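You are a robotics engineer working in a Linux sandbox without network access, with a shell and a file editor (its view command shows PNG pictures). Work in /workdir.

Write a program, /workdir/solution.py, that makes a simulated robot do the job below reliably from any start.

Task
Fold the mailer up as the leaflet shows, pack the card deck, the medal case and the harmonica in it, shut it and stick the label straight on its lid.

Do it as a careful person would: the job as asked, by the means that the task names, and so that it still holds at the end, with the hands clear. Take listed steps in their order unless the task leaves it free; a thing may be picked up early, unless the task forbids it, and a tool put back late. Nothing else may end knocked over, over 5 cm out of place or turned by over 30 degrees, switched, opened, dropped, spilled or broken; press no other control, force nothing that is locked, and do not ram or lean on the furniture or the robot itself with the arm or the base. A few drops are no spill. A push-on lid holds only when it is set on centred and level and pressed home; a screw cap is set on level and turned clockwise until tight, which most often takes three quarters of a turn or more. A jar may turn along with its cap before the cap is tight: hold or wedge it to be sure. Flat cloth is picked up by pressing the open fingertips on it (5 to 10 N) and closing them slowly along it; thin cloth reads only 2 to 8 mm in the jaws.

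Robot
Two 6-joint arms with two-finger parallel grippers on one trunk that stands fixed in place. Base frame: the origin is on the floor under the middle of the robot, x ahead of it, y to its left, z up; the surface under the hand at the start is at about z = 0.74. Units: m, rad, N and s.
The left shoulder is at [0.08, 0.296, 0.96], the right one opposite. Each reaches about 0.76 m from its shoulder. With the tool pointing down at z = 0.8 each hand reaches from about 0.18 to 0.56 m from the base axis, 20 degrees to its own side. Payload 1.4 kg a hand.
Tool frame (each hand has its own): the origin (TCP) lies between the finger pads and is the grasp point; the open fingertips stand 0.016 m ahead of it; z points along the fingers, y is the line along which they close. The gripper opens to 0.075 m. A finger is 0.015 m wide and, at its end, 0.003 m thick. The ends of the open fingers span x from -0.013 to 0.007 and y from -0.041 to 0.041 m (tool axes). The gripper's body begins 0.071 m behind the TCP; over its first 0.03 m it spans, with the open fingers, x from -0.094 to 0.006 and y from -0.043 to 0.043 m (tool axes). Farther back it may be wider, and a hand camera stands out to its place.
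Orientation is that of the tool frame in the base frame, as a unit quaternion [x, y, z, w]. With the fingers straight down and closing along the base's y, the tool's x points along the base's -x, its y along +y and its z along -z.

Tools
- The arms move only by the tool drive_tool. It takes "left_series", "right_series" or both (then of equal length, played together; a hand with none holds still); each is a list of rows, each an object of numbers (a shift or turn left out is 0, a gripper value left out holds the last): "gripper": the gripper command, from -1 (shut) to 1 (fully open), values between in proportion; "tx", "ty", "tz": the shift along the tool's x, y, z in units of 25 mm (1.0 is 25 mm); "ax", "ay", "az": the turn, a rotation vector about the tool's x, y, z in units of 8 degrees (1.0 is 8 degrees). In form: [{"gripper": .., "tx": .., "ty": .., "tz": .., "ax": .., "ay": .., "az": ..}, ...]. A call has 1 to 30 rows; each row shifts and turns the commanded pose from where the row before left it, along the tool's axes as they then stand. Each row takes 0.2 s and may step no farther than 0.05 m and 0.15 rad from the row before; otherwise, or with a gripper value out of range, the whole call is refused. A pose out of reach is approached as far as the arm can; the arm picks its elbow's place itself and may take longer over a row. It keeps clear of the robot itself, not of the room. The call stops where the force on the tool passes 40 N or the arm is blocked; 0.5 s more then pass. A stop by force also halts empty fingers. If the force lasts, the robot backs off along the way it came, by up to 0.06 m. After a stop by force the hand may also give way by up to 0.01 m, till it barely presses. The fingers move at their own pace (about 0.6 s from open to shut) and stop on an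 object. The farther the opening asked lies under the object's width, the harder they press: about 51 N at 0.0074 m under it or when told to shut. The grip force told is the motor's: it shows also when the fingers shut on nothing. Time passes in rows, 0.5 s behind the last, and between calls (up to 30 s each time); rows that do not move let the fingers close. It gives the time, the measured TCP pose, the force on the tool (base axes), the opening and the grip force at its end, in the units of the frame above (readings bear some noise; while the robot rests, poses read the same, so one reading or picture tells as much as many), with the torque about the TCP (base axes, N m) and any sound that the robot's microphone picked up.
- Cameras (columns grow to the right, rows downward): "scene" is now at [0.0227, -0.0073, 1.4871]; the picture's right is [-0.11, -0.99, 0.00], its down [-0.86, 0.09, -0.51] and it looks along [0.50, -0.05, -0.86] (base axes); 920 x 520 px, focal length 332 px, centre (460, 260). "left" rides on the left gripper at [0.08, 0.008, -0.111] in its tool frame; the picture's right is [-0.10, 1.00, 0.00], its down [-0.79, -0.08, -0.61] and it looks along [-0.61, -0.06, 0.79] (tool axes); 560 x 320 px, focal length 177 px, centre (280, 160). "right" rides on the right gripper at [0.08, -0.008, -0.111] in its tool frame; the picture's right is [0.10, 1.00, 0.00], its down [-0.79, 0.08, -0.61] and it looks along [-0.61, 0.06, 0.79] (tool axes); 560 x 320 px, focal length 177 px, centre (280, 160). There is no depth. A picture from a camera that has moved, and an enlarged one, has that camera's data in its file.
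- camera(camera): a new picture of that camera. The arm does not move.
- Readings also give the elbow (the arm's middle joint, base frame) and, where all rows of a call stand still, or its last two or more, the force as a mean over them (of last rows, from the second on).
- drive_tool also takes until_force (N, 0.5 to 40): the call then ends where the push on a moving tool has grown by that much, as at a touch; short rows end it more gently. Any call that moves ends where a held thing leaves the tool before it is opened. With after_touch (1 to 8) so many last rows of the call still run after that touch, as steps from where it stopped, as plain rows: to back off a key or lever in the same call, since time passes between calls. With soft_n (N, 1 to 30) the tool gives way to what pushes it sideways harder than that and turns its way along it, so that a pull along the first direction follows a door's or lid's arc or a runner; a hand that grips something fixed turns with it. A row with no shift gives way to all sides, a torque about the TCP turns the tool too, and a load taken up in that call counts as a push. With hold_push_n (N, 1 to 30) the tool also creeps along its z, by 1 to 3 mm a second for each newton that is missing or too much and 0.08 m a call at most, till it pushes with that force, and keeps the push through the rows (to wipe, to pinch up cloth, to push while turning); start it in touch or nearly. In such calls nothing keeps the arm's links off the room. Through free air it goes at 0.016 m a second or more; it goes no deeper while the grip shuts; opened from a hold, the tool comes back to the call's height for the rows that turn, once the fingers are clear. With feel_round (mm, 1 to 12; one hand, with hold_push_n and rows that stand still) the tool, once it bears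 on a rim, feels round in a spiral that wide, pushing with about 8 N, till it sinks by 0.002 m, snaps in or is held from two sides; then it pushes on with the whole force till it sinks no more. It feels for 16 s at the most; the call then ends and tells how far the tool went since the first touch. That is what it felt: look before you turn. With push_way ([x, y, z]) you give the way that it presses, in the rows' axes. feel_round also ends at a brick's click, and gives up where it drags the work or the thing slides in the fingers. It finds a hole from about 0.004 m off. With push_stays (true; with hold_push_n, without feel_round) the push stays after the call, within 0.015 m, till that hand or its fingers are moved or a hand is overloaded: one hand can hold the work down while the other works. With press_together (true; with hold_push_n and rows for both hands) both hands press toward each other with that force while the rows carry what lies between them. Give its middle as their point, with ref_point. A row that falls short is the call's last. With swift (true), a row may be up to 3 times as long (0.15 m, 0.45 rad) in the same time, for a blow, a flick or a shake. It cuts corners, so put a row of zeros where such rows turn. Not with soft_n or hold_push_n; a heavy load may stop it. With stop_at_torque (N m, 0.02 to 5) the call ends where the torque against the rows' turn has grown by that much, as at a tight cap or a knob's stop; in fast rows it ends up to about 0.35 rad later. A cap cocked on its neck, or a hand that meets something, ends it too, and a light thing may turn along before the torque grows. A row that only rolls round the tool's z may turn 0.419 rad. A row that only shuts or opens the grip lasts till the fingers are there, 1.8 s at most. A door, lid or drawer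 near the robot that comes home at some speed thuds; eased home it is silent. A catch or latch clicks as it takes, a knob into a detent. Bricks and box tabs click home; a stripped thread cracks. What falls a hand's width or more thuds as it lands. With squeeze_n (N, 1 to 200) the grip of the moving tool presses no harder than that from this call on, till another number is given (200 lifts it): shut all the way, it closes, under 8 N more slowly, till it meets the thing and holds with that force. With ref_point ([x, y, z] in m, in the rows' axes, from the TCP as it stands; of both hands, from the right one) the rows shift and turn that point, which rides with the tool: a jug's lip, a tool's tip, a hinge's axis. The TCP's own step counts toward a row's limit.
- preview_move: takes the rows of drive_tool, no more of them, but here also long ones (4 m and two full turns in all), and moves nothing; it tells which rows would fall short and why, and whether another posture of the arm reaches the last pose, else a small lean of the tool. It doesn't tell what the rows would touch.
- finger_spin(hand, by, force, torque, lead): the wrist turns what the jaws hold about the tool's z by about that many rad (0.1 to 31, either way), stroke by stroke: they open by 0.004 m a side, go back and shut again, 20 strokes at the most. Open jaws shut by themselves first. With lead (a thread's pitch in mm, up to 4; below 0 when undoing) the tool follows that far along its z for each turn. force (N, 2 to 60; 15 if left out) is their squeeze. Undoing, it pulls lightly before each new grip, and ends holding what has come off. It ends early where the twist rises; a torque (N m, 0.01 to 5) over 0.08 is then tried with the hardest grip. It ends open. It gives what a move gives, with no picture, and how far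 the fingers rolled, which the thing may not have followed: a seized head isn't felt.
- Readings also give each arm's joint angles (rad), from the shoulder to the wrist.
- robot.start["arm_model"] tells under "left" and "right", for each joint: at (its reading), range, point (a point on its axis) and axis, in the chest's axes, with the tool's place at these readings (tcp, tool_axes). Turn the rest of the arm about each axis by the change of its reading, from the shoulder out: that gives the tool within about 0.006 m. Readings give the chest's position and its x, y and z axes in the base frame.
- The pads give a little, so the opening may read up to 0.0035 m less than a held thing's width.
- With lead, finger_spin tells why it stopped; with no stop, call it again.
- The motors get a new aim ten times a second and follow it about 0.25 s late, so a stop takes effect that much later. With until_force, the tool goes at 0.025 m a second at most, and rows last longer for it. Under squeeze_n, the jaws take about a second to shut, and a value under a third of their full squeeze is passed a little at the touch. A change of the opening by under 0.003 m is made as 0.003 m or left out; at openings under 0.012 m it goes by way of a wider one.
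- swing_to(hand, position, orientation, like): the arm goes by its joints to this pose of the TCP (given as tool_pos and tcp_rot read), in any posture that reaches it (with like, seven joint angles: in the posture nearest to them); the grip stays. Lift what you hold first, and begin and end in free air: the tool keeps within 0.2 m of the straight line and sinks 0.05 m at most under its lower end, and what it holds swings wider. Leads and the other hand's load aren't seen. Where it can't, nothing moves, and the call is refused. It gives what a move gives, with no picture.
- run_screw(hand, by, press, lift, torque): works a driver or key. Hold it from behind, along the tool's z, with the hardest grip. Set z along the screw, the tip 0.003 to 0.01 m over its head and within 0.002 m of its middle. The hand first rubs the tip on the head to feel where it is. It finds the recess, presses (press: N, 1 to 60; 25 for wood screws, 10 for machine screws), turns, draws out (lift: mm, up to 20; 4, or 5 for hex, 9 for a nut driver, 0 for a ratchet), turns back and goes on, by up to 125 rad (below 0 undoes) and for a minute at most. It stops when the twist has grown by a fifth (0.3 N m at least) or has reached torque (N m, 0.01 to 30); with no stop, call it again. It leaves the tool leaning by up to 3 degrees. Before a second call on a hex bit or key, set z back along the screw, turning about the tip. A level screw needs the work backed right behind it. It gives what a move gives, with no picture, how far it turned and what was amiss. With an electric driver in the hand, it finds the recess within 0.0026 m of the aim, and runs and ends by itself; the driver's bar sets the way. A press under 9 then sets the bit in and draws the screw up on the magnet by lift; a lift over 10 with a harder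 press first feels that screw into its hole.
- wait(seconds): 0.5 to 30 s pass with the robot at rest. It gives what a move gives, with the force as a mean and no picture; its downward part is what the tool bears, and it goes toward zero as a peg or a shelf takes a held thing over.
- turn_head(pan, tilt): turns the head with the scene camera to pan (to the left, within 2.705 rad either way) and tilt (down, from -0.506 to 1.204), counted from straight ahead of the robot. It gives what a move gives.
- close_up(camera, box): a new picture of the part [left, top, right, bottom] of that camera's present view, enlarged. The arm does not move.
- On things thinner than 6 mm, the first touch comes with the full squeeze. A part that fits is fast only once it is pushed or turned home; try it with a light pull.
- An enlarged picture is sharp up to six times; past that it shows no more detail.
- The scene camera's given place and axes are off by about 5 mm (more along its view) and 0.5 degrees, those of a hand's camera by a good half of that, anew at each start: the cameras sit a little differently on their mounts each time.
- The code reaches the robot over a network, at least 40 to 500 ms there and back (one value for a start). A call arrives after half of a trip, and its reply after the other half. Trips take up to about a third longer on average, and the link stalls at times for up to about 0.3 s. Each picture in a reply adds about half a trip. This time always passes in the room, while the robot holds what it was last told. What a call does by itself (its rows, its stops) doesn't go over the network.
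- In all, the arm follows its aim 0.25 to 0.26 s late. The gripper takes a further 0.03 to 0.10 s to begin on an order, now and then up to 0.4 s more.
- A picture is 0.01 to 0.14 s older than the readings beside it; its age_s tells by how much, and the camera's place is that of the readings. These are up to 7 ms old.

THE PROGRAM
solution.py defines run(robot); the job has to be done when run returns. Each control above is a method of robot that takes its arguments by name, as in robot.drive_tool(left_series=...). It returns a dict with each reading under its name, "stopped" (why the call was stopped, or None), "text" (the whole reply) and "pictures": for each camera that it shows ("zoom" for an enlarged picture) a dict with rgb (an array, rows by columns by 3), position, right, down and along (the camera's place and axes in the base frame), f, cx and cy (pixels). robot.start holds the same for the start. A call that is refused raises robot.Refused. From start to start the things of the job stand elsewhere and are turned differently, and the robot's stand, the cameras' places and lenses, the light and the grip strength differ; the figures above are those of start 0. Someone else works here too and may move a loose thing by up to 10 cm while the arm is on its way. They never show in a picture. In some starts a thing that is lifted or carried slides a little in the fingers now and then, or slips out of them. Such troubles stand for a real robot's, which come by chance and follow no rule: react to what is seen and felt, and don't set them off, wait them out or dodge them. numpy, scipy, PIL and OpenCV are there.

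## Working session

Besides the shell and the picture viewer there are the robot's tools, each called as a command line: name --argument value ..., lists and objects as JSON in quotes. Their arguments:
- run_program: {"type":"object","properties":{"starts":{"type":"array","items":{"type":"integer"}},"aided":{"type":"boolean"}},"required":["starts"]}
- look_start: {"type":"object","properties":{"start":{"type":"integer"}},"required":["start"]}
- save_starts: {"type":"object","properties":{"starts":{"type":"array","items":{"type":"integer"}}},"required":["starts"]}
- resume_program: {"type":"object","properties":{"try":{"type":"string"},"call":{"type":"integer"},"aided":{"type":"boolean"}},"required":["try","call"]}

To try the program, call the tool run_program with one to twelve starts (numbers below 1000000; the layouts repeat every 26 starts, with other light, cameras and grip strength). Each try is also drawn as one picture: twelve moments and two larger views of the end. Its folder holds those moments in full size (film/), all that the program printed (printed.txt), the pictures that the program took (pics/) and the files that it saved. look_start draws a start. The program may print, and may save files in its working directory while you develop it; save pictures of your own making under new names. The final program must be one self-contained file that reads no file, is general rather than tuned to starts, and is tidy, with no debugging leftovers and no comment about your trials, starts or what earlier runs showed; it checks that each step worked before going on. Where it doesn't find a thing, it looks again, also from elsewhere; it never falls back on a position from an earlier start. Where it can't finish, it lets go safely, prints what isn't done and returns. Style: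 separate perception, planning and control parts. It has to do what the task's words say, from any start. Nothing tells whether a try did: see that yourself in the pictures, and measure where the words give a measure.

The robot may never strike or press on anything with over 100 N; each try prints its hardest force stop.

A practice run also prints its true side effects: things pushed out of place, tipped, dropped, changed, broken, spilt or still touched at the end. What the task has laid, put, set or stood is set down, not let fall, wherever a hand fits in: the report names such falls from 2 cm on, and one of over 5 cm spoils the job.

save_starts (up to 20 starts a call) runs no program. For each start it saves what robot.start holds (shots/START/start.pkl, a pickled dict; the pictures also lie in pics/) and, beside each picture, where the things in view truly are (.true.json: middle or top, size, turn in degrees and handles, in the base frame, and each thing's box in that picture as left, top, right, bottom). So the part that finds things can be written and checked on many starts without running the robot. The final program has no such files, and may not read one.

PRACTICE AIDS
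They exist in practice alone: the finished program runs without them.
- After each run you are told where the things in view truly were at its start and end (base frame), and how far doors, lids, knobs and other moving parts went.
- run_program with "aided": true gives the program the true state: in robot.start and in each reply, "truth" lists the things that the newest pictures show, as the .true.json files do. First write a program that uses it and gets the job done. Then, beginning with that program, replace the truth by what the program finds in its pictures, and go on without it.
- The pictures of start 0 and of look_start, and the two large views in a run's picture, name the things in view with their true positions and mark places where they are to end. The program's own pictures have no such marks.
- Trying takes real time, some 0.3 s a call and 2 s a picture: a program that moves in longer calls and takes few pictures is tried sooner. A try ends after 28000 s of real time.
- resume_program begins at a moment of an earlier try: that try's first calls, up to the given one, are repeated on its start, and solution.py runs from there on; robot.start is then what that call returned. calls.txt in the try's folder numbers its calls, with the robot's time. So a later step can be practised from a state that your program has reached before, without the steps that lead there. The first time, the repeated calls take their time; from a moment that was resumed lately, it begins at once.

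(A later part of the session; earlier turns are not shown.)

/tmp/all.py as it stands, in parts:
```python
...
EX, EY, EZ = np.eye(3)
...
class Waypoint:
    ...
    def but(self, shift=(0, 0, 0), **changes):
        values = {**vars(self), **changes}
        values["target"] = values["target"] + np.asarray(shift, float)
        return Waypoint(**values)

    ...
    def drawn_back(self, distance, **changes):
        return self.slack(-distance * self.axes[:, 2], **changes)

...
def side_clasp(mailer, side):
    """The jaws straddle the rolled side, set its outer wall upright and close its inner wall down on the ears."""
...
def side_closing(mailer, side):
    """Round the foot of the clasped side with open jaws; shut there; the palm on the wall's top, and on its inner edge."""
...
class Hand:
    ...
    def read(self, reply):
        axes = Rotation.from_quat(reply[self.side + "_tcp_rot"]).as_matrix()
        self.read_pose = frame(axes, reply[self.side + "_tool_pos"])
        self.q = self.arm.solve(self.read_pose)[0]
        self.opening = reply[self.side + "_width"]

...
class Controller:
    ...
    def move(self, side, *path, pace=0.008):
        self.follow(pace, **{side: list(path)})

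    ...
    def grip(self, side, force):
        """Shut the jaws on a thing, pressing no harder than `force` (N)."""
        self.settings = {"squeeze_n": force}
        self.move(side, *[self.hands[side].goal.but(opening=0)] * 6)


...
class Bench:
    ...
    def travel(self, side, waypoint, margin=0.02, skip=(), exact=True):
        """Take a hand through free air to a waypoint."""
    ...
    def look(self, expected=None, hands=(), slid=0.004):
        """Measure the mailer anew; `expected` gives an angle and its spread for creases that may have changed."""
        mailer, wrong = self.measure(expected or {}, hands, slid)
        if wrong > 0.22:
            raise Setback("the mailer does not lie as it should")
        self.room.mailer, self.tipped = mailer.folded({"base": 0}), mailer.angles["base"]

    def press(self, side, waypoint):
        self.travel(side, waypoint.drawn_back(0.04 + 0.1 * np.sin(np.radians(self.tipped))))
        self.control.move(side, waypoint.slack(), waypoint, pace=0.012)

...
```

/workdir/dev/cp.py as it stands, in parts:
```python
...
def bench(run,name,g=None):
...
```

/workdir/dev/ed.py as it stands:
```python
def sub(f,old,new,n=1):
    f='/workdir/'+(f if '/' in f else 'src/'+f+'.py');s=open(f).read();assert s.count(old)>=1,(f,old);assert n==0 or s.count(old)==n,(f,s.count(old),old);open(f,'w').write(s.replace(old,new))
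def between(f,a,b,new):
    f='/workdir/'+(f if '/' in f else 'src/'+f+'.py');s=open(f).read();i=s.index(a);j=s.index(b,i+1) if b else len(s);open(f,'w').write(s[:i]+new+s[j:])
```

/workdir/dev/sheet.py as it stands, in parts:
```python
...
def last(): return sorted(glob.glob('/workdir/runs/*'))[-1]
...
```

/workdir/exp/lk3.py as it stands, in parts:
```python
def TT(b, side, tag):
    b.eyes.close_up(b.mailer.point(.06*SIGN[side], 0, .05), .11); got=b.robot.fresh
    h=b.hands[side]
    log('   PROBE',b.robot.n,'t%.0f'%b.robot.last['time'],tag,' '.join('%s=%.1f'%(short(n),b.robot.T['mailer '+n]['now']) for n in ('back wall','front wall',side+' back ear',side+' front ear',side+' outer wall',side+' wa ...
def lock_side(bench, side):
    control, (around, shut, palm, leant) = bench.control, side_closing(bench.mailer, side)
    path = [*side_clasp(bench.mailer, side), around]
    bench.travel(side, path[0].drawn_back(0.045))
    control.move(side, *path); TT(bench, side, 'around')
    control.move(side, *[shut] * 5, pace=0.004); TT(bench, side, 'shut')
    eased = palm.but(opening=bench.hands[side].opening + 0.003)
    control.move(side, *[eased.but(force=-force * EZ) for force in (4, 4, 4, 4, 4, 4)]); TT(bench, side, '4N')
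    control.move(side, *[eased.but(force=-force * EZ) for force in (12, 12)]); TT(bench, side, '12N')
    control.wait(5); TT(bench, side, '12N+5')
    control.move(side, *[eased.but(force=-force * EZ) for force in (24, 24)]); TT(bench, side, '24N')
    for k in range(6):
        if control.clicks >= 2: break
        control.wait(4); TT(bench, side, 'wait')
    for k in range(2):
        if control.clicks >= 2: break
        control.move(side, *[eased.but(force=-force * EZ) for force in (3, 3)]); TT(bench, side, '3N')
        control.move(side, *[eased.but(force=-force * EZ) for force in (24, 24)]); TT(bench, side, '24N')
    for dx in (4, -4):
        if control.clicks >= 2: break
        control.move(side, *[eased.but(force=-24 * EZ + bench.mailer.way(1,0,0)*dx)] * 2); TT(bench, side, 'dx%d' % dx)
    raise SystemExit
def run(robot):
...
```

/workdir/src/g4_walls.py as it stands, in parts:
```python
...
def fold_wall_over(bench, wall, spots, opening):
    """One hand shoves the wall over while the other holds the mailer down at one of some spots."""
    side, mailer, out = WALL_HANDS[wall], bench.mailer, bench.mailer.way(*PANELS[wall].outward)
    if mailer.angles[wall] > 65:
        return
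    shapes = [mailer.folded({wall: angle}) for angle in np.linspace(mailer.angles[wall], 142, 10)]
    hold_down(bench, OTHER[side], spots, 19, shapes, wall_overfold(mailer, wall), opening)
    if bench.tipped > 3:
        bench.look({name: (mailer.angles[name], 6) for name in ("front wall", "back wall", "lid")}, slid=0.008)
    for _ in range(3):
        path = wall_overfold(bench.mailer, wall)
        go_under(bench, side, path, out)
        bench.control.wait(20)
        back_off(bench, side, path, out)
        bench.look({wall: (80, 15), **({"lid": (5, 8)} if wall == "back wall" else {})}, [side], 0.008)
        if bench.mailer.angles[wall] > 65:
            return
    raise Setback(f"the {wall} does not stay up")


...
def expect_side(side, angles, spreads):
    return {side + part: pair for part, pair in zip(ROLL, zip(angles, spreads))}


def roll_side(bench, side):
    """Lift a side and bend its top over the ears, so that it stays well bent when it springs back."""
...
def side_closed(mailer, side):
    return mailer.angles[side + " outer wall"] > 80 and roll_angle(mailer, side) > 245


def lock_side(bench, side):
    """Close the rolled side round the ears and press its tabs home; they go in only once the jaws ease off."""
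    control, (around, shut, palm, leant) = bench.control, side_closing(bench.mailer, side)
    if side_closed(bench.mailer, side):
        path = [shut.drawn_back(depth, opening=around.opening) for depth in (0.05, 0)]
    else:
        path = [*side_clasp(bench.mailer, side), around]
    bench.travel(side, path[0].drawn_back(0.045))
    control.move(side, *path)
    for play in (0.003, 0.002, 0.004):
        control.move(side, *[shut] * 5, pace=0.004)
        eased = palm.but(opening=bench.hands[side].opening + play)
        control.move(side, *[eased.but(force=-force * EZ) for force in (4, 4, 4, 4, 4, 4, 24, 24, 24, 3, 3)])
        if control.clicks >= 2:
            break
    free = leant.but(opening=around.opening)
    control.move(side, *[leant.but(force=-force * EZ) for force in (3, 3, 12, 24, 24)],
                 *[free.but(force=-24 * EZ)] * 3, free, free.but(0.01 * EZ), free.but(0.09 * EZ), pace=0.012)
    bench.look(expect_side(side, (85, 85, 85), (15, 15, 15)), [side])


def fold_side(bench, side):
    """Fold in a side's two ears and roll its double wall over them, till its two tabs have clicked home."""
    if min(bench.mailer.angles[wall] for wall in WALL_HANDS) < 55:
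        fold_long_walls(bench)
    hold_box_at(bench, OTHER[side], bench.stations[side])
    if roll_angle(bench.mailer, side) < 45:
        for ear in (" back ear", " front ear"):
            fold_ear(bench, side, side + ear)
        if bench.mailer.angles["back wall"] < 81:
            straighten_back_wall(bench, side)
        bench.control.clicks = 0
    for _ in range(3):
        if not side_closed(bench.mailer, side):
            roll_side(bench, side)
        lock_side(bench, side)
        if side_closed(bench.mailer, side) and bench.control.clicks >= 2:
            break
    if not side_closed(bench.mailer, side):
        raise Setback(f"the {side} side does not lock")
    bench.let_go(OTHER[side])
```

resume_program --try "094_start99" --call 298 --aided true

```text
start 99: the program ran to its end; ended at 863 s after 39 calls; force stops 0; side effects: keepsake box front is still touched; keepsake box right side is still touched; keepsake box right roll is still touched; picture: runs/095_start99/film.png
truly, at the start (base frame, m): mailer middle [0.46, 0.095, 0.741], turned -49.0 degrees; card deck middle [0.373, 0.538, 0.748], turned -80.0 degrees; mailer inside top [0.463, 0.098, 0.743], turned -49.0 degrees; medal case middle [0.519, 0.434, 0.748], turned 175.0 degrees; harmonica middle [0.351, -0.31, 0.748], turned -46.0 degrees; label middle [0.622, -0.178, 0.815], turned -99.0 degrees; mailer front wall middle [0.389, 0.033, 0.741], turned to 0.0 degrees (shut 90.0, open 0.0); mailer left front ear middle [0.31, 0.125, 0.741], turned to -0.0 degrees (shut 90.0, open 0.0); mailer right front ear middle [0.469, -0.058, 0.741], turned to -0.0 degrees (shut 90.0, open 0.0); mailer left wall top middle [0.345, 0.227, 0.741], turned to 0.0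 degrees (shut 90.0, open 0.0); mailer left inner wall middle [0.32, 0.257, 0.741], turned to 0.0 degrees (shut 90.0, open 0.0); mailer left outer wall middle [0.372, 0.197, 0.741], turned to -0.0 degrees (shut 90.0, open 0.0); mailer left back ear middle [0.451, 0.249, 0.741], turned to 0.0 degrees (shut 90.0, open 0.0); mailer right outer wall middle [0.549, -0.006, 0.741], turned to -0.0 degrees (shut 90.0, open 0.0); mailer right wall top middle [0.576, -0.036, 0.741], turned to 0.0 degrees (shut 90.0, open 0.0); mailer back wall middle [0.533, 0.158, 0.741], turned to -0.0 degrees (shut 90.0, open 0.0)
truly, at the end (base frame, m): mailer middle [0.401, 0.005, 0.741], turned -101.0 degrees; card deck middle [0.373, 0.538, 0.748], turned -80.0 degrees; mailer inside top [0.405, 0.005, 0.743], turned -101.0 degrees; medal case middle [0.509, 0.465, 0.748], turned -160.0 degrees; harmonica middle [0.351, -0.31, 0.748], turned -46.0 degrees; label middle [0.622, -0.178, 0.815], turned -99.0 degrees; mailer right outer wall middle [0.383, -0.091, 0.778], turned to 90.3 degrees (shut 90.0, open 0.0); mailer right inner wall middle [0.384, -0.084, 0.781], turned to 109.2 degrees (shut 90.0, open 0.0); mailer right back ear middle [0.42, -0.095, 0.78], turned to 90.5 degrees (shut 90.0, open 0.0); mailer right wall top middle [0.384, -0.088, 0.816], turned to 69.3 degrees (shut 90.0, open 0.0); mailer right front ear middle [0.35, -0.081, 0.778], turned to 90.0 degrees (shut 90.0, open 0.0); mailer front wall middle [0.341, 0.017, 0.778], turned to 86.9 degrees (shut 90.0, open 0.0); mailer left front ear middle [0.364, 0.136, 0.777], turned to -0.8 degrees (shut 90.0, open 0.0); mailer back wall middle [0.464, -0.007, 0.778], turned to 82.7 degrees (shut 90.0, open 0.0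); mailer right lid wing middle [0.455, -0.121, 0.871], turned to -0.4 degrees (shut 90.0, open 0.0); mailer left outer wall middle [0.427, 0.138, 0.742], turned to 0.0 degrees (shut 90.0, open 0.0)
truly, parts that move: mailer front wall turns from 90 (shut) to 0 (open) degrees: 0 at the start, 0 to 138.4 on the way, 86.9 at the end; mailer left front ear turns from 90 (shut) to 0 (open) degrees: -0 at the start, -7 to -0 on the way, -0.8 at the end; mailer right front ear turns from 90 (shut) to 0 (open) degrees: -0 at the start, -7 to 144.1 on the way, 90 at the end; mailer left wall top turns from 90 (shut) to 0 (open) degrees: 0 at the start, 0 to 0 on the way, -0 at the end; mailer left inner wall turns from 90 (shut) to 0 (open) degrees: 0 at the start, 0 to 0 on the way, 0 at the end; mailer left outer wall turns from 90 (shut) to 0 (open) degrees: -0 at the start, -0 to 0.4 on the way, 0 at the end; mailer left back ear turns from 90 (shut) to 0 (open) degrees: 0 at the start, -13.7 to 0 on the way, -0.8 at the end; mailer right outer wall turns from 90 (shut) to 0 (open) degrees: -0 at the start, -0.2 to 90.3 on the way, 90.3 at the end
```

```bash
cd /workdir; cat runs/095_*/log.txt | cut -c1-200
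```

```text
   302 lock_side r at(83 23 15) miss(1 1 1) F(0 1 -1) w35
   PROBE 303 t801 around BW=82.0 FW=87.0 RBE=89.3 RFE=89.4 ROW=88.8 RWT=65.2 RIW=92.6 miss [ 0.8 -1.5  0.7] w 35.1 clicks 0 F [-3. -1. -0.]
   304 lock_side r at(94 24 15) miss(1 -0 1) F(-0 1 -1) w8
   PROBE 305 t804 shut BW=82.4 FW=87.0 RBE=89.6 RFE=89.6 ROW=90.0 RWT=68.4 RIW=111.6 miss [-0.4 -1.1  0.7] w 8.5 clicks 0 F [2. 2. 1.]
   306 lock_side r at(94 -34 80) miss(1 -0 -4) F(-1 3 -10) w11
   PROBE 307 t806 4N BW=82.6 FW=86.7 RBE=89.7 RFE=89.6 ROW=90.0 RWT=69.1 RIW=109.5 miss [-0.2 -1.1 -3.7] w 11.4 clicks 0 F [-1.  0.  9.]
   308 lock_side r at(94 -34 79) miss(1 0 -3) F(-1 2 -17) w12
   PROBE 309 t808 12N BW=82.6 FW=86.8 RBE=89.8 RFE=89.7 ROW=90.1 RWT=69.1 RIW=109.5 miss [-0.1 -0.6 -2.9] w 11.6 clicks 0 F [-2. -1. 15.]
   PROBE 311 t814 12N+5 BW=82.6 FW=86.8 RBE=89.8 RFE=89.7 ROW=90.1 RWT=69.1 RIW=109.5 miss [-0.1 -0.6 -2.9] w 11.4 clicks 0 F [-1. -1. 15.]
   312 lock_side r at(97 -36 76) miss(-2 2 -0) F(-1 1 -27) w12
   PROBE 313 t816 24N BW=82.6 FW=86.8 RBE=89.9 RFE=89.8 ROW=90.2 RWT=69.1 RIW=109.5 miss [ 1.9  1.5 -0.2] w 11.7 clicks 0 F [-2. -1. 26.]
   PROBE 315 t821 wait BW=82.6 FW=86.8 RBE=89.8 RFE=89.8 ROW=90.2 RWT=69.1 RIW=109.5 miss [ 1.9  1.5 -0.2] w 11.6 clicks 0 F [-3. -1. 27.]
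   PROBE 317 t826 wait BW=82.6 FW=86.8 RBE=89.8 RFE=89.8 ROW=90.2 RWT=69.1 RIW=109.5 miss [ 1.9  1.5 -0.2] w 11.6 clicks 0 F [-3. -1. 26.]
   PROBE 319 t831 wait BW=82.6 FW=86.8 RBE=89.8 RFE=89.8 ROW=90.2 RWT=69.1 RIW=109.5 miss [ 1.8  1.5 -0.2] w 11.6 clicks 0 F [-2. -1. 26.]
   PROBE 321 t836 wait BW=82.6 FW=86.8 RBE=89.8 RFE=89.8 ROW=90.2 RWT=69.1 RIW=109.5 miss [ 1.8  1.5 -0.2] w 11.6 clicks 0 F [-3. -1. 26.]
   PROBE 323 t841 wait BW=82.6 FW=86.8 RBE=89.8 RFE=89.8 ROW=90.2 RWT=69.1 RIW=109.5 miss [ 1.8  1.4 -0.2] w 11.6 clicks 0 F [-2. -1. 26.]
   PROBE 325 t846 wait BW=82.6 FW=86.8 RBE=89.8 RFE=89.8 ROW=90.2 RWT=69.1 RIW=109.5 miss [ 1.8  1.4 -0.2] w 11.6 clicks 0 F [-3. -2. 26.]
   326 lock_side r at(94 -33 79) miss(1 -1 -3) F(-1 1 -7) w11
   PROBE 327 t849 3N BW=82.7 FW=86.9 RBE=89.6 RFE=89.6 ROW=89.9 RWT=69.4 RIW=109.2 miss [-0.8 -1.3 -3.3] w 11.4 clicks 0 F [-3. -1.  8.]
   328 lock_side r at(97 -36 77) miss(-2 2 -1) F(-1 1 -27) w12
   PROBE 329 t852 24N BW=82.7 FW=86.9 RBE=89.7 RFE=89.6 ROW=90.0 RWT=69.4 RIW=109.2 miss [ 2.   1.4 -0.6] w 11.6 clicks 0 F [-2. -1. 26.]
   330 lock_side r at(94 -33 80) miss(1 -1 -4) F(-1 1 -7) w11
   PROBE 331 t855 3N BW=82.7 FW=87.0 RBE=89.6 RFE=89.6 ROW=89.9 RWT=69.3 RIW=109.2 miss [-0.7 -1.  -3.6] w 11.4 clicks 0 F [-3. -1.  1.]
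   332 lock_side r at(96 -36 77) miss(-1 2 -1) F(-1 1 -27) w11
   PROBE 333 t859 24N BW=82.7 FW=86.9 RBE=89.6 RFE=89.6 ROW=89.9 RWT=69.5 RIW=109.0 miss [ 2.4  0.9 -0.7] w 11.4 clicks 0 F [-1. -2. 25.]
   334 lock_side r at(99 -36 76) miss(-4 2 0) F(3 1 -27) w12
   PROBE 335 t860 dx4 BW=82.7 FW=86.9 RBE=89.5 RFE=89.6 ROW=89.9 RWT=69.5 RIW=109.0 miss [2.8 3.6 0.4] w 11.6 clicks 0 F [ 1.  3. 26.]
   336 lock_side r at(92 -36 78) miss(3 2 -2) F(-4 1 -27) w12
   PROBE 337 t863 dx-4 BW=82.7 FW=86.9 RBE=90.5 RFE=90.0 ROW=90.3 RWT=69.3 RIW=109.2 miss [ 1.4 -2.9 -1.9] w 11.7 clicks 0 F [-3. -4. 26.]
```

```bash
cd /workdir; python3 - <<'EOF'
s=open('exp/lk3.py').read()
a=s.index("    control.move(side, *[eased.but(force=-force * EZ) for force in (12, 12)])"); b=s.index("    raise SystemExit")
s=s[:a]+'''    control.move(side, *[eased.but(force=-force * EZ) for force in (24, 24, 24, 3, 3)]); TT(bench, side, 'pressed')
    for squeeze in (6, 10, 14, 20, 28):
        if control.clicks >= 2: break
        control.grip(side, squeeze); TT(bench, side, 'grip%d' % squeeze)
        control.move(side, *[palm.but(force=-force * EZ) for force in (24, 24, 24)]); TT(bench, side, '24N')
        control.move(side, *[palm.but(force=-force * EZ) for force in (3, 3)])
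'''+s[b:]
open('exp/lk4.py','w').write(s)
EOF
dev/mk dbg+lk4 94_99:6_roll
```

```text
resume runs/094_start99 call 298
```

resume_program --try "094_start99" --call 298 --aided true

```text
start 99: the program ran to its end; ended at 856 s after 36 calls; force stops 0; side effects: keepsake box front is still touched; keepsake box right side is still touched; keepsake box right inner is still touched; keepsake box right roll is still touched; picture: runs/096_start99/film.png
truly, at the start (base frame, m): mailer middle [0.46, 0.095, 0.741], turned -49.0 degrees; card deck middle [0.373, 0.538, 0.748], turned -80.0 degrees; mailer inside top [0.463, 0.098, 0.743], turned -49.0 degrees; medal case middle [0.519, 0.434, 0.748], turned 175.0 degrees; harmonica middle [0.351, -0.31, 0.748], turned -46.0 degrees; label middle [0.622, -0.178, 0.815], turned -99.0 degrees; mailer front wall middle [0.389, 0.033, 0.741], turned to 0.0 degrees (shut 90.0, open 0.0); mailer left front ear middle [0.31, 0.125, 0.741], turned to -0.0 degrees (shut 90.0, open 0.0); mailer right front ear middle [0.469, -0.058, 0.741], turned to -0.0 degrees (shut 90.0, open 0.0); mailer left wall top middle [0.345, 0.227, 0.741], turned to 0.0 degrees (shut 90.0, open 0.0); mailer left inner wall middle [0.32, 0.257, 0.741], turned to 0.0 degrees (shut 90.0, open 0.0); mailer left outer wall middle [0.372, 0.197, 0.741], turned to -0.0 degrees (shut 90.0, open 0.0); mailer left back ear middle [0.451, 0.249, 0.741], turned to 0.0 degrees (shut 90.0, open 0.0); mailer right outer wall middle [0.549, -0.006, 0.741], turned to -0.0 degrees (shut 90.0, open 0.0); mailer right wall top middle [0.576, -0.036, 0.741], turned to 0.0 degrees (shut 90.0, open 0.0); mailer back wall middle [0.533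, 0.158, 0.741], turned to -0.0 degrees (shut 90.0, open 0.0)
truly, at the end (base frame, m): mailer middle [0.401, 0.005, 0.742], turned -101.0 degrees; mailer inside top [0.405, 0.004, 0.743], turned -101.0 degrees; medal case middle [0.509, 0.465, 0.748], turned -160.0 degrees; harmonica middle [0.351, -0.31, 0.748], turned -46.0 degrees; label middle [0.622, -0.178, 0.815], turned -99.0 degrees; mailer right outer wall middle [0.383, -0.092, 0.778], turned to 89.8 degrees (shut 90.0, open 0.0); mailer right inner wall middle [0.384, -0.085, 0.78], turned to 105.0 degrees (shut 90.0, open 0.0); mailer right back ear middle [0.419, -0.095, 0.78], turned to 89.5 degrees (shut 90.0, open 0.0); mailer right wall top middle [0.383, -0.088, 0.815], turned to 75.2 degrees (shut 90.0, open 0.0); mailer right front ear middle [0.349, -0.082, 0.778], turned to 89.5 degrees (shut 90.0, open 0.0); mailer front wall middle [0.341, 0.017, 0.778], turned to 87.0 degrees (shut 90.0, open 0.0); mailer left front ear middle [0.364, 0.136, 0.777], turned to -0.8 degrees (shut 90.0, open 0.0); mailer back wall middle [0.463, -0.007, 0.778], turned to 83.1 degrees (shut 90.0, open 0.0); mailer right lid wing middle [0.453, -0.121, 0.871], turned to -0.4 degrees (shut 90.0, open 0.0); mailer left outer wall middle [0.427, 0.138, 0.742], turned to 0.0 degrees (shut 90.0, open 0.0); mailer left back ear middle [0.486, 0.112, 0.776], turned to -0.8 degrees (shut 90.0, open 0.0)
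truly, parts that move: mailer front wall turns from 90 (shut) to 0 (open) degrees: 0 at the start, 0 to 87 on the way, 87 at the end; mailer left front ear turns from 90 (shut) to 0 (open) degrees: -0 at the start, -0.8 to -0 on the way, -0.8 at the end; mailer right front ear turns from 90 (shut) to 0 (open) degrees: -0 at the start, -0 to 89.7 on the way, 89.5 at the end; mailer left wall top turns from 90 (shut) to 0 (open) degrees: 0 at the start, 0 to 0 on the way, -0 at the end; mailer left inner wall turns from 90 (shut) to 0 (open) degrees: 0 at the start, 0 to 0 on the way, 0 at the end; mailer left outer wall turns from 90 (shut) to 0 (open) degrees: -0 at the start, -0 to 0.1 on the way, 0 at the end; mailer left back ear turns from 90 (shut) to 0 (open) degrees: 0 at the start, -0.8 to 0 on the way, -0.8 at the end; mailer right outer wall turns from 90 (shut) to 0 (open) degrees: -0 at the start, -0 to 90.1 on the way, 89.8 at the end
```

```bash
cd /workdir; grep -vE "^ +[0-9]+ lock_side" runs/096_*/log.txt | cut -c1-200
```

```text
   PROBE 303 t802 around BW=82.5 FW=87.0 RBE=89.3 RFE=89.4 ROW=88.8 RWT=65.6 RIW=93.8 miss [ 0.2 -2.   0.4] w 34.7 clicks 0 F [-3. -4.  2.]
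   PROBE 305 t804 shut BW=82.7 FW=87.0 RBE=89.6 RFE=89.6 ROW=90.0 RWT=68.6 RIW=111.5 miss [-1.4 -1.1  0.7] w 8.5 clicks 0 F [1. 2. 1.]
   PROBE 307 t806 4N BW=82.7 FW=86.8 RBE=90.1 RFE=89.7 ROW=90.1 RWT=69.5 RIW=108.4 miss [-1.4 -1.2 -3.3] w 11.7 clicks 0 F [ 0.  0. 10.]
   PROBE 309 t812 pressed BW=82.7 FW=86.9 RBE=89.5 RFE=89.6 ROW=89.8 RWT=69.4 RIW=108.4 miss [-1.3 -1.4 -3.6] w 11.6 clicks 0 F [-1. -0.  5.]
   310 grip r at(94 -33 80) miss(1 -1 -4) F(-1 1 -7) w9
   PROBE 311 t814 grip6 BW=82.8 FW=86.9 RBE=89.6 RFE=89.6 ROW=90.0 RWT=71.4 RIW=108.8 miss [-1.4 -1.1 -3.6] w 8.7 clicks 0 F [-1. -1.  6.]
   PROBE 313 t818 24N BW=82.8 FW=86.9 RBE=89.6 RFE=89.6 ROW=90.0 RWT=72.0 RIW=108.2 miss [ 1.6  1.7 -0.1] w 8.7 clicks 0 F [-1. -0. 25.]
   315 grip r at(94 -33 80) miss(1 -1 -4) F(-1 0 -6) w9
   PROBE 316 t823 grip10 BW=82.9 FW=87.0 RBE=89.6 RFE=89.6 ROW=89.9 RWT=72.1 RIW=108.0 miss [-1.4 -0.3 -3.5] w 8.7 clicks 0 F [1. 1. 6.]
   PROBE 318 t826 24N BW=82.9 FW=86.9 RBE=89.6 RFE=89.6 ROW=90.0 RWT=72.4 RIW=107.7 miss [ 1.9  1.9 -0.3] w 8.7 clicks 0 F [-0. -0. 24.]
   320 grip r at(94 -33 79) miss(1 -1 -3) F(-1 1 -7) w9
   PROBE 321 t832 grip14 BW=82.9 FW=87.0 RBE=89.6 RFE=89.6 ROW=90.0 RWT=72.7 RIW=107.4 miss [-1.2 -1.  -3.2] w 8.7 clicks 0 F [ 0. -0.  8.]
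   PROBE 323 t835 24N BW=83.0 FW=86.9 RBE=89.6 RFE=89.6 ROW=90.0 RWT=73.4 RIW=106.8 miss [ 1.6  1.7 -0.1] w 8.8 clicks 0 F [-2. -0. 26.]
   325 grip r at(94 -33 79) miss(1 -1 -3) F(-1 1 -7) w9
   PROBE 326 t840 grip20 BW=83.0 FW=87.0 RBE=89.5 RFE=89.5 ROW=89.9 RWT=73.8 RIW=106.4 miss [-1.6 -0.6 -3. ] w 8.7 clicks 0 F [1. 1. 7.]
   PROBE 328 t844 24N BW=83.1 FW=86.9 RBE=89.6 RFE=89.6 ROW=90.0 RWT=74.4 RIW=105.8 miss [ 1.6  1.8 -0.2] w 8.8 clicks 0 F [-1. -2. 25.]
   330 grip r at(94 -33 79) miss(1 -1 -3) F(-1 1 -7) w9
   PROBE 331 t849 grip28 BW=83.1 FW=87.0 RBE=89.5 RFE=89.5 ROW=89.8 RWT=74.7 RIW=105.5 miss [-1.6 -0.9 -3.3] w 8.8 clicks 0 F [-1.  0.  6.]
   PROBE 333 t853 24N BW=83.1 FW=86.9 RBE=89.5 RFE=89.5 ROW=89.8 RWT=75.0 RIW=105.2 miss [1.8 2.1 0. ] w 8.8 clicks 0 F [ 0. -0. 25.]
```

```bash
cd /workdir; python3 - <<'EOF'
s=open('exp/lk3.py').read()
a=s.index("    eased = palm.but("); b=s.index("    raise SystemExit")
s=s[:a]+'''    for attempt in range(5):
        eased = palm.but(opening=bench.hands[side].opening + 0.003)
        control.move(side, *[eased.but(force=-force * EZ) for force in (4, 4, 4, 4, 4, 4)]); TT(bench, side, 'eased')
        control.move(side, *[eased.but(force=-force * EZ) for force in (24, 24, 24, 3, 3)]); TT(bench, side, 'pressed')
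        if control.clicks >= 2: break
        control.grip(side, 6); TT(bench, side, 'grip %s' % bench.robot.last[side + '_grip_force'])
        control.move(side, *[palm.but(force=-force * EZ) for force in (24, 24, 24, 3, 3)]); TT(bench, side, 'shut pressed')
    free = leant.but(opening=around.opening)
    control.move(side, *[leant.but(force=-force * EZ) for force in (3, 3, 12, 24, 24)],
                 *[free.but(force=-24 * EZ)] * 3, free, free.but(0.01 * EZ), free.but(0.09 * EZ), pace=0.012); TT(bench, side, 'off')
'''+s[b:]
open('exp/lk5.py','w').write(s)
EOF
dev/mk dbg+lk5 94_99:6_roll
```

```text
resume runs/094_start99 call 298
```

resume_program --try "094_start99" --call 298 --aided true

```text
start 99: the program ran to its end; ended at 835 s after 21 calls; force stops 0; side effects: keepsake box front is still touched; picture: runs/097_start99/film.png
truly, at the start (base frame, m): mailer middle [0.46, 0.095, 0.741], turned -49.0 degrees; card deck middle [0.373, 0.538, 0.748], turned -80.0 degrees; mailer inside top [0.463, 0.098, 0.743], turned -49.0 degrees; medal case middle [0.519, 0.434, 0.748], turned 175.0 degrees; harmonica middle [0.351, -0.31, 0.748], turned -46.0 degrees; label middle [0.622, -0.178, 0.815], turned -99.0 degrees; mailer front wall middle [0.389, 0.033, 0.741], turned to 0.0 degrees (shut 90.0, open 0.0); mailer left front ear middle [0.31, 0.125, 0.741], turned to -0.0 degrees (shut 90.0, open 0.0); mailer right front ear middle [0.469, -0.058, 0.741], turned to -0.0 degrees (shut 90.0, open 0.0); mailer left wall top middle [0.345, 0.227, 0.741], turned to 0.0 degrees (shut 90.0, open 0.0); mailer left inner wall middle [0.32, 0.257, 0.741], turned to 0.0 degrees (shut 90.0, open 0.0); mailer left outer wall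 middle [0.372, 0.197, 0.741], turned to -0.0 degrees (shut 90.0, open 0.0); mailer left back ear middle [0.451, 0.249, 0.741], turned to 0.0 degrees (shut 90.0, open 0.0); mailer right outer wall middle [0.549, -0.006, 0.741], turned to -0.0 degrees (shut 90.0, open 0.0); mailer right wall top middle [0.576, -0.036, 0.741], turned to 0.0 degrees (shut 90.0, open 0.0); mailer back wall middle [0.533, 0.158, 0.741], turned to -0.0 degrees (shut 90.0, open 0.0)
truly, at the end (base frame, m): mailer middle [0.401, 0.005, 0.742], turned -101.0 degrees; mailer inside top [0.405, 0.005, 0.743], turned -101.0 degrees; medal case middle [0.509, 0.465, 0.748], turned -160.0 degrees; harmonica middle [0.351, -0.31, 0.748], turned -46.0 degrees; label middle [0.622, -0.178, 0.815], turned -99.0 degrees; mailer right wall top middle [0.383, -0.088, 0.814], turned to 94.8 degrees (shut 90.0, open 0.0); mailer right lid wing middle [0.443, -0.119, 0.872], turned to -0.4 degrees (shut 90.0, open 0.0); mailer front wall middle [0.342, 0.017, 0.778], turned to 87.2 degrees (shut 90.0, open 0.0); mailer left front ear middle [0.364, 0.136, 0.777], turned to -0.8 degrees (shut 90.0, open 0.0); mailer right outer wall middle [0.383, -0.092, 0.778], turned to 89.6 degrees (shut 90.0, open 0.0); mailer right inner wall middle [0.384, -0.085, 0.778], turned to 85.1 degrees (shut 90.0, open 0.0); mailer right back ear middle [0.417, -0.094, 0.778], turned to 89.5 degrees (shut 90.0, open 0.0); mailer right front ear middle [0.35, -0.082, 0.778], turned to 89.5 degrees (shut 90.0, open 0.0); mailer lid middle [0.464, -0.007, 0.872], turned to -0.5 degrees (shut 90.0, open 0.0); mailer left outer wall middle [0.426, 0.138, 0.742], turned to 0.0 degrees (shut 90.0, open 0.0); mailer back wall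 middle [0.461, -0.006, 0.778], turned to 87.9 degrees (shut 90.0, open 0.0)
truly, parts that move: mailer front wall turns from 90 (shut) to 0 (open) degrees: 0 at the start, 0 to 87.2 on the way, 87.2 at the end; mailer left front ear turns from 90 (shut) to 0 (open) degrees: -0 at the start, -0.8 to -0 on the way, -0.8 at the end; mailer right front ear turns from 90 (shut) to 0 (open) degrees: -0 at the start, -0 to 90 on the way, 89.5 at the end; mailer left wall top turns from 90 (shut) to 0 (open) degrees: 0 at the start, 0 to 0 on the way, -0 at the end; mailer left inner wall turns from 90 (shut) to 0 (open) degrees: 0 at the start, 0 to 0 on the way, 0 at the end; mailer left outer wall turns from 90 (shut) to 0 (open) degrees: -0 at the start, -0 to 0.1 on the way, 0 at the end; mailer left back ear turns from 90 (shut) to 0 (open) degrees: 0 at the start, -0.8 to 0 on the way, -0.8 at the end; mailer right outer wall turns from 90 (shut) to 0 (open) degrees: -0 at the start, -0 to 90.3 on the way, 89.6 at the end
```

```bash
cd /workdir; grep -vE "^ +[0-9]+ (lock_side|grip)" runs/097_*/log.txt | cut -c1-200
```

```text
   PROBE 303 t801 around BW=82.0 FW=87.0 RBE=89.3 RFE=89.4 ROW=88.8 RWT=65.2 RIW=92.6 miss [ 0.9 -1.6  0.7] w 35.1 clicks 0 F [-3. -1. -1.]
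   PROBE 305 t804 shut BW=82.4 FW=87.0 RBE=89.6 RFE=89.6 ROW=90.0 RWT=68.4 RIW=111.6 miss [-0.4 -1.1  1. ] w 8.5 clicks 0 F [1. 3. 1.]
   PROBE 307 t806 eased BW=82.6 FW=86.7 RBE=89.8 RFE=89.7 ROW=90.1 RWT=69.1 RIW=109.6 miss [-0.4 -1.  -3.7] w 11.6 clicks 0 F [-1. -1.  9.]
   PROBE 309 t812 pressed BW=82.6 FW=86.9 RBE=89.5 RFE=89.6 ROW=89.9 RWT=69.3 RIW=109.1 miss [-0.4 -1.1 -3.9] w 11.4 clicks 0 F [-1. -2.  5.]
   PROBE 311 t814 grip 9.6 BW=82.7 FW=86.9 RBE=89.6 RFE=89.6 ROW=90.0 RWT=69.8 RIW=110.3 miss [-0.6 -0.8 -3.4] w 9.1 clicks 0 F [-2. -2.  7.]
   PROBE 313 t820 shut pressed BW=83.4 FW=86.9 RBE=89.5 RFE=89.5 ROW=89.8 RWT=79.7 RIW=100.6 miss [-0.6 -1.2 -2.5] w 9.2 clicks 0 F [-0.  1.  5.]
   TEXT 314 heard: click, click
   PROBE 315 t822 eased BW=87.0 FW=87.0 RBE=90.0 RFE=90.0 ROW=90.3 RWT=81.4 RIW=98.8 miss [-0.5 -1.  -2.2] w 11.2 clicks 2 F [ 0. -1.  7.]
   PROBE 317 t828 pressed BW=87.9 FW=87.1 RBE=89.5 RFE=89.5 ROW=89.8 RWT=89.3 RIW=90.7 miss [-0.3 -1.  -1.5] w 10.8 clicks 2 F [-0. -0.  5.]
   PROBE 319 t835 off BW=87.9 FW=87.2 RBE=89.5 RFE=89.5 ROW=89.6 RWT=94.8 RIW=85.1 miss [-0.6  0.4  0.4] w 36.3 clicks 2 F [ 0.  0. -1.]
```

```bash
cd /workdir; cp -r src old/src19; python3 - <<'EOF'
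import sys; sys.path.insert(0,'dev')
from ed import *
between('g4_walls','def lock_side(bench, side):','def fold_side(bench, side):','''def lock_side(bench, side):
    """Close the rolled side round the ears and press its tabs home; tells whether they had clicked before the last press.

    Eased jaws let the ears slide down and lightly shut ones hold the tabs over their slots, so the palm presses with both by turns."""
    control, (around, shut, palm, leant) = bench.control, side_closing(bench.mailer, side)
    if side_closed(bench.mailer, side):
        path = [shut.drawn_back(depth, opening=around.opening) for depth in (0.05, 0)]
    else:
        path = [*side_clasp(bench.mailer, side), around]
    bench.travel(side, path[0].drawn_back(0.045))
    control.move(side, *path)
    control.move(side, *[shut] * 5, pace=0.004)
    for attempt in range(5):
        if attempt:
            control.grip(side, 6)
            control.move(side, *[palm.but(force=-force * EZ) for force in (24, 24, 24, 3, 3)])
            control.settings = {"squeeze_n": 200}
        eased = palm.but(opening=bench.hands[side].opening + 0.003)
        control.move(side, *[eased.but(force=-force * EZ) for force in (4, 4, 4, 4, 4, 4, 24, 24, 24, 3, 3)])
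        clicked = control.clicks >= 2
        if clicked:
            break
    free = leant.but(opening=around.opening)
    control.move(side, *[leant.but(force=-force * EZ) for force in (3, 3, 12, 24, 24)],
                 *[free.but(force=-24 * EZ)] * 3, free, free.but(0.01 * EZ), free.but(0.09 * EZ), pace=0.012)
    bench.look(expect_side(side, (85, 85, 85), (15, 15, 15)), [side])
    return clicked


''')
sub('g4_walls','''    for _ in range(3):
        if not side_closed(bench.mailer, side):
            roll_side(bench, side)
        lock_side(bench, side)
        if side_closed(bench.mailer, side) and bench.control.clicks >= 2:
            break
''','''    for _ in range(5):
        if not side_closed(bench.mailer, side):
            roll_side(bench, side)
        if lock_side(bench, side) and side_closed(bench.mailer, side):
            break
''')
EOF
sed -n '/^def lock_side/,$p' src/g4_walls.py | head -60; cat dev/ed.py; sed -n '/== 4/,/== 5/p' runs/094_start81/log.txt | cut -c1-200 | head -40; cat src/g6_label.py
```

```text
def lock_side(bench, side):
    """Close the rolled side round the ears and press its tabs home; tells whether they had clicked before the last press.

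    Eased jaws let the ears slide down and lightly shut ones hold the tabs over their slots, so the palm presses with both by turns."""
    control, (around, shut, palm, leant) = bench.control, side_closing(bench.mailer, side)
    if side_closed(bench.mailer, side):
        path = [shut.drawn_back(depth, opening=around.opening) for depth in (0.05, 0)]
    else:
        path = [*side_clasp(bench.mailer, side), around]
    bench.travel(side, path[0].drawn_back(0.045))
    control.move(side, *path)
    control.move(side, *[shut] * 5, pace=0.004)
    for attempt in range(5):
        if attempt:
            control.grip(side, 6)
            control.move(side, *[palm.but(force=-force * EZ) for force in (24, 24, 24, 3, 3)])
            control.settings = {"squeeze_n": 200}
        eased = palm.but(opening=bench.hands[side].opening + 0.003)
        control.move(side, *[eased.but(force=-force * EZ) for force in (4, 4, 4, 4, 4, 4, 24, 24, 24, 3, 3)])
        clicked = control.clicks >= 2
        if clicked:
            break
    free = leant.but(opening=around.opening)
    control.move(side, *[leant.but(force=-force * EZ) for force in (3, 3, 12, 24, 24)],
                 *[free.but(force=-24 * EZ)] * 3, free, free.but(0.01 * EZ), free.but(0.09 * EZ), pace=0.012)
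    bench.look(expect_side(side, (85, 85, 85), (15, 15, 15)), [side])
    return clicked


def fold_side(bench, side):
    """Fold in a side's two ears and roll its double wall over them, till its two tabs have clicked home."""
    if min(bench.mailer.angles[wall] for wall in WALL_HANDS) < 55:
        fold_long_walls(bench)
    hold_box_at(bench, OTHER[side], bench.stations[side])
    if roll_angle(bench.mailer, side) < 45:
        for ear in (" back ear", " front ear"):
            fold_ear(bench, side, side + ear)
        if bench.mailer.angles["back wall"] < 81:
            straighten_back_wall(bench, side)
        bench.control.clicks = 0
    for _ in range(5):
        if not side_closed(bench.mailer, side):
            roll_side(bench, side)
        if lock_side(bench, side) and side_closed(bench.mailer, side):
            break
    if not side_closed(bench.mailer, side):
        raise Setback(f"the {side} side does not lock")
    bench.let_go(OTHER[side])
def sub(f,old,new,n=1):
    f='/workdir/'+(f if '/' in f else 'src/'+f+'.py');s=open(f).read();assert s.count(old)>=1,(f,old);assert n==0 or s.count(old)==n,(f,s.count(old),old);open(f,'w').write(s.replace(old,new))
def between(f,a,b,new):
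    f='/workdir/'+(f if '/' in f else 'src/'+f+'.py');s=open(f).read();i=s.index(a);j=s.index(b,i+1) if b else len(s);open(f,'w').write(s[:i]+new+s[j:])
== 4 lay the blank ready
  measure_blank 67 0.333 -0.068 -108.6
  plan_drag  9/17 span 0.32 to (0.37 -0.03 -74.15)
    75 drag_along l at(-133 12 0) miss(-2 3 -0) F(0 1 -11) w0
    75 drag_along r at(134 193 -0) miss(1 2 0) F(-0 0 -10) w0
    76 drag_along l at(-162 -50 -0) miss(0 6 0) F(-1 -3 -10) w0
    76 drag_along r at(-43 251 -1) miss(2 6 1) F(-4 1 -8) w0
    77 drag_along l at(-163 -44 39) miss(1 0 1) F(-0 -1 3) w0
    77 drag_along r at(-41 256 38) miss(0 1 2) F(0 -0 1) w0
  measure_blank 80 0.355 -0.036 -83.3
  plan_drag  11/11 span 0.40 to (0.41 0.00 -41.00)
    88 drag_along l at(-134 192 -0) miss(-1 3 0) F(0 1 -10) w0
    88 drag_along r at(224 14 -1) miss(1 1 1) F(-0 0 -9) w0
   TEXT 89 stopped in row 25 (right hand): the force on the tool passed its limit at 40 N (the readings are from after the stop); the commanded pose is now the measured one
   STOP 89 stopped in row 25 (right hand): the force on the tool passed its limit at 40 N (the readings are from after the stop); the commanded pose is now the measured one
  SETBACK 91 a move was stopped: stopped in row 25 (right hand): the force on the tool passed its limit at 40 N (the readings are from after the stop); the commanded pose is now the measured one < dra
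    92 let_go l at(-233 141 -0) miss(-1 2 1) F(-0 -0 1) w15
    93 let_go l at(-241 124 46) miss(-0 0 1) F(-0 -0 1) w15
    94 let_go r at(150 192 -1) miss(-0 0 -0) F(-0 -0 0) w15
    95 let_go r at(154 173 45) miss(-1 1 0) F(0 -1 2) w15
  measure_blank 100 0.397 -0.016 -58.9
  plan_drag  8/8 span 0.42 to (0.41 0.00 -41.00)
   108 drag_along l at(-135 191 0) miss(-0 4 -0) F(0 0 -9) w0
   108 drag_along r at(222 -31 -1) miss(3 1 1) F(0 0 -9) w0
   109 drag_along l at(-195 138 -2) miss(-1 29 2) F(-1 8 -10) w0
   109 drag_along r at(214 71 -1) miss(3 -7 1) F(0 3 -6) w0
   110 drag_along l at(-195 167 39) miss(-1 1 1) F(-1 -0 2) w0
   110 drag_along r at(214 63 38) miss(2 0 2) F(0 -0 1) w0
  measure_blank 113 0.412 -0.004 -43.0
CHECKPOINT 5 114 pics 38 t 246 cpu 25
== 5 fold the long walls


# ======================================================================
# The job: the label
# ======================================================================

def shift_shut_box(bench, goal):
    """Slide the shut box between a fingertip of each hand."""
    stages, paths = stages_to(bench.mailer, goal), {}
    for side, sign in SIGN.items():
        touches = [Touch(box.point(sign * 0.1, 0, 0.04), box.way(-sign, 0, 0), 5 * box.way(-sign, 0, 0), box) for box in stages]
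        paths[side], _ = plan_pokes(bench.room, side, touches, 3)
        if paths[side] is None:
            raise Setback("the box cannot be shifted")
    for side, path in paths.items():
        bench.travel(side, path[0].slack(-0.004 * path[0].force + 0.01 * EZ))
    bench.control.follow(**{side: [path[0].slack(-0.001 * path[0].force), *path, path[-1].slack(),
                                   path[-1].slack(-0.004 * path[-1].force + 0.02 * EZ)] for side, path in paths.items()})
    bench.room.mailer = stages[-1]
    bench.stand_back()
    bench.look(slid=0.008)


def label_on_lid(bench):
    """The label's frame in that of its place on the lid, or None if it is not seen there."""
    goal = bench.mailer.pose @ LABEL_ON_LID
    view = bench.eyes.close_up(goal[:3, 3], 0.1)
    label, score = find_label(view, goal, (0.04, 0.04), np.arange(-30, 31, 3), view.card | view.table)
    return inverse(goal) @ label if score > 0.6 else None


def make_ready_for_label(bench):
    """Shift the shut box till the label can be both taken and laid on it; gives the grip and the two bends."""
    for stations in (LABEL_STATIONS, LABEL_STATIONS, ()):
        *way, box = plan_label(bench.room, bench.label, [bench.mailer] + [bench.mailer.moved(*pose) for pose in stations])
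        if box is bench.mailer:
            return way
        shift_shut_box(bench, box)


def plan_laying(bench, way):
    """The right hand's strokes that lay the label and leave it, and the left hand's press that pins it meanwhile."""
    grip, _, bend = way
    laying, leaving = label_laying(bench.mailer, grip, bend)
    pin, _ = plan_pokes(bench.room, "left", label_dabs(bench.mailer, [(-0.01, 0.028)], 6), 2,
                        postures_on(bench.hands["right"], laying[-1:] + leaving, 4))
    if pin is None:
        raise Setback("the label cannot be pinned")
    return laying, leaving, pin[1]


def take_label(bench):
    grip, bend, _ = way = make_ready_for_label(bench)
    plan_laying(bench, way)
    for attempt in range(4):
        label = bench.label
        bench.travel("right", label_taking(label, grip, bend)[0][0].but(0.015 * EZ), 0.012)
        if not sight_thing(bench, "label", bench.eyes.from_hand("right"), label[:3, 3], (0.03, 0.03)) and attempt < 2:
            find_things(bench, ["label"])
        elif np.abs(bench.label - label)[:2, 3].max() < 0.012:
            bench.label_way, (closing, peeling) = way, label_taking(bench.label, grip, bend)
            bench.control.move("right", *closing, pace=0.006)
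            bench.control.move("right", *peeling)
            return
    raise Setback("the label cannot be taken")


def label_in_hand(bench):
    """Whether the fingers have gone for the label before, and it is no longer on its feeder."""
    if bench.label_way:
        bench.control.grip("right", 200)
        try:
            find_things(bench, ["label"])
        except Setback:
            return True
    return False


def stick_label(bench):
    """The label clings to the fingers, so the left hand pins it to the lid before they let go."""
    if label_on_lid(bench) is not None:
        return
    if not label_in_hand(bench):
        take_label(bench)
    with suppress(Setback):
        bench.look(slid=0.008)
    laying, leaving, pin = plan_laying(bench, bench.label_way)
    bench.travel("right", laying[0].but(0.02 * EZ))
    bench.control.move("right", *laying, pace=0.005)
    bench.press("left", pin)
    bench.control.move("right", *leaving, pace=0.005)
    bench.release("left")
    bench.stand_back()
    bench.look(slid=0.008)
    if label_on_lid(bench) is None:
        raise Setback("the label is not on the lid")


def press_label(bench):
    """Press the whole label down, from its far end to its near one."""
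    label = label_on_lid(bench)
    if label is None:
        raise Setback("the label is not on the lid")
    grid = [(x * (-1) ** k, y, 0) for k, y in enumerate(np.linspace(0.036, -0.036, 5)) for x in (-0.024, 0, 0.024)]
    path, _ = plan_pokes(bench.room, "right", label_dabs(bench.mailer, place(label, grid)[:, :2]), 2)
    if path is None:
        raise Setback("the label is out of reach")
    bench.travel("right", path[0].but(0.015 * EZ))
    bench.control.move("right", *[w for k, w in enumerate(path) for _ in range(1 + (k % 3 == 1))], pace=0.012)
    bench.release("right")
    bench.stand_back()


def check_label(bench):
    bench.look(slid=0.008)
    label = label_on_lid(bench)
    if label is None or abs(yaw_of(label)) > 5 or np.linalg.norm(label[:2, 3]) > 0.015:
        raise Setback("the label is not straight in its place")
```

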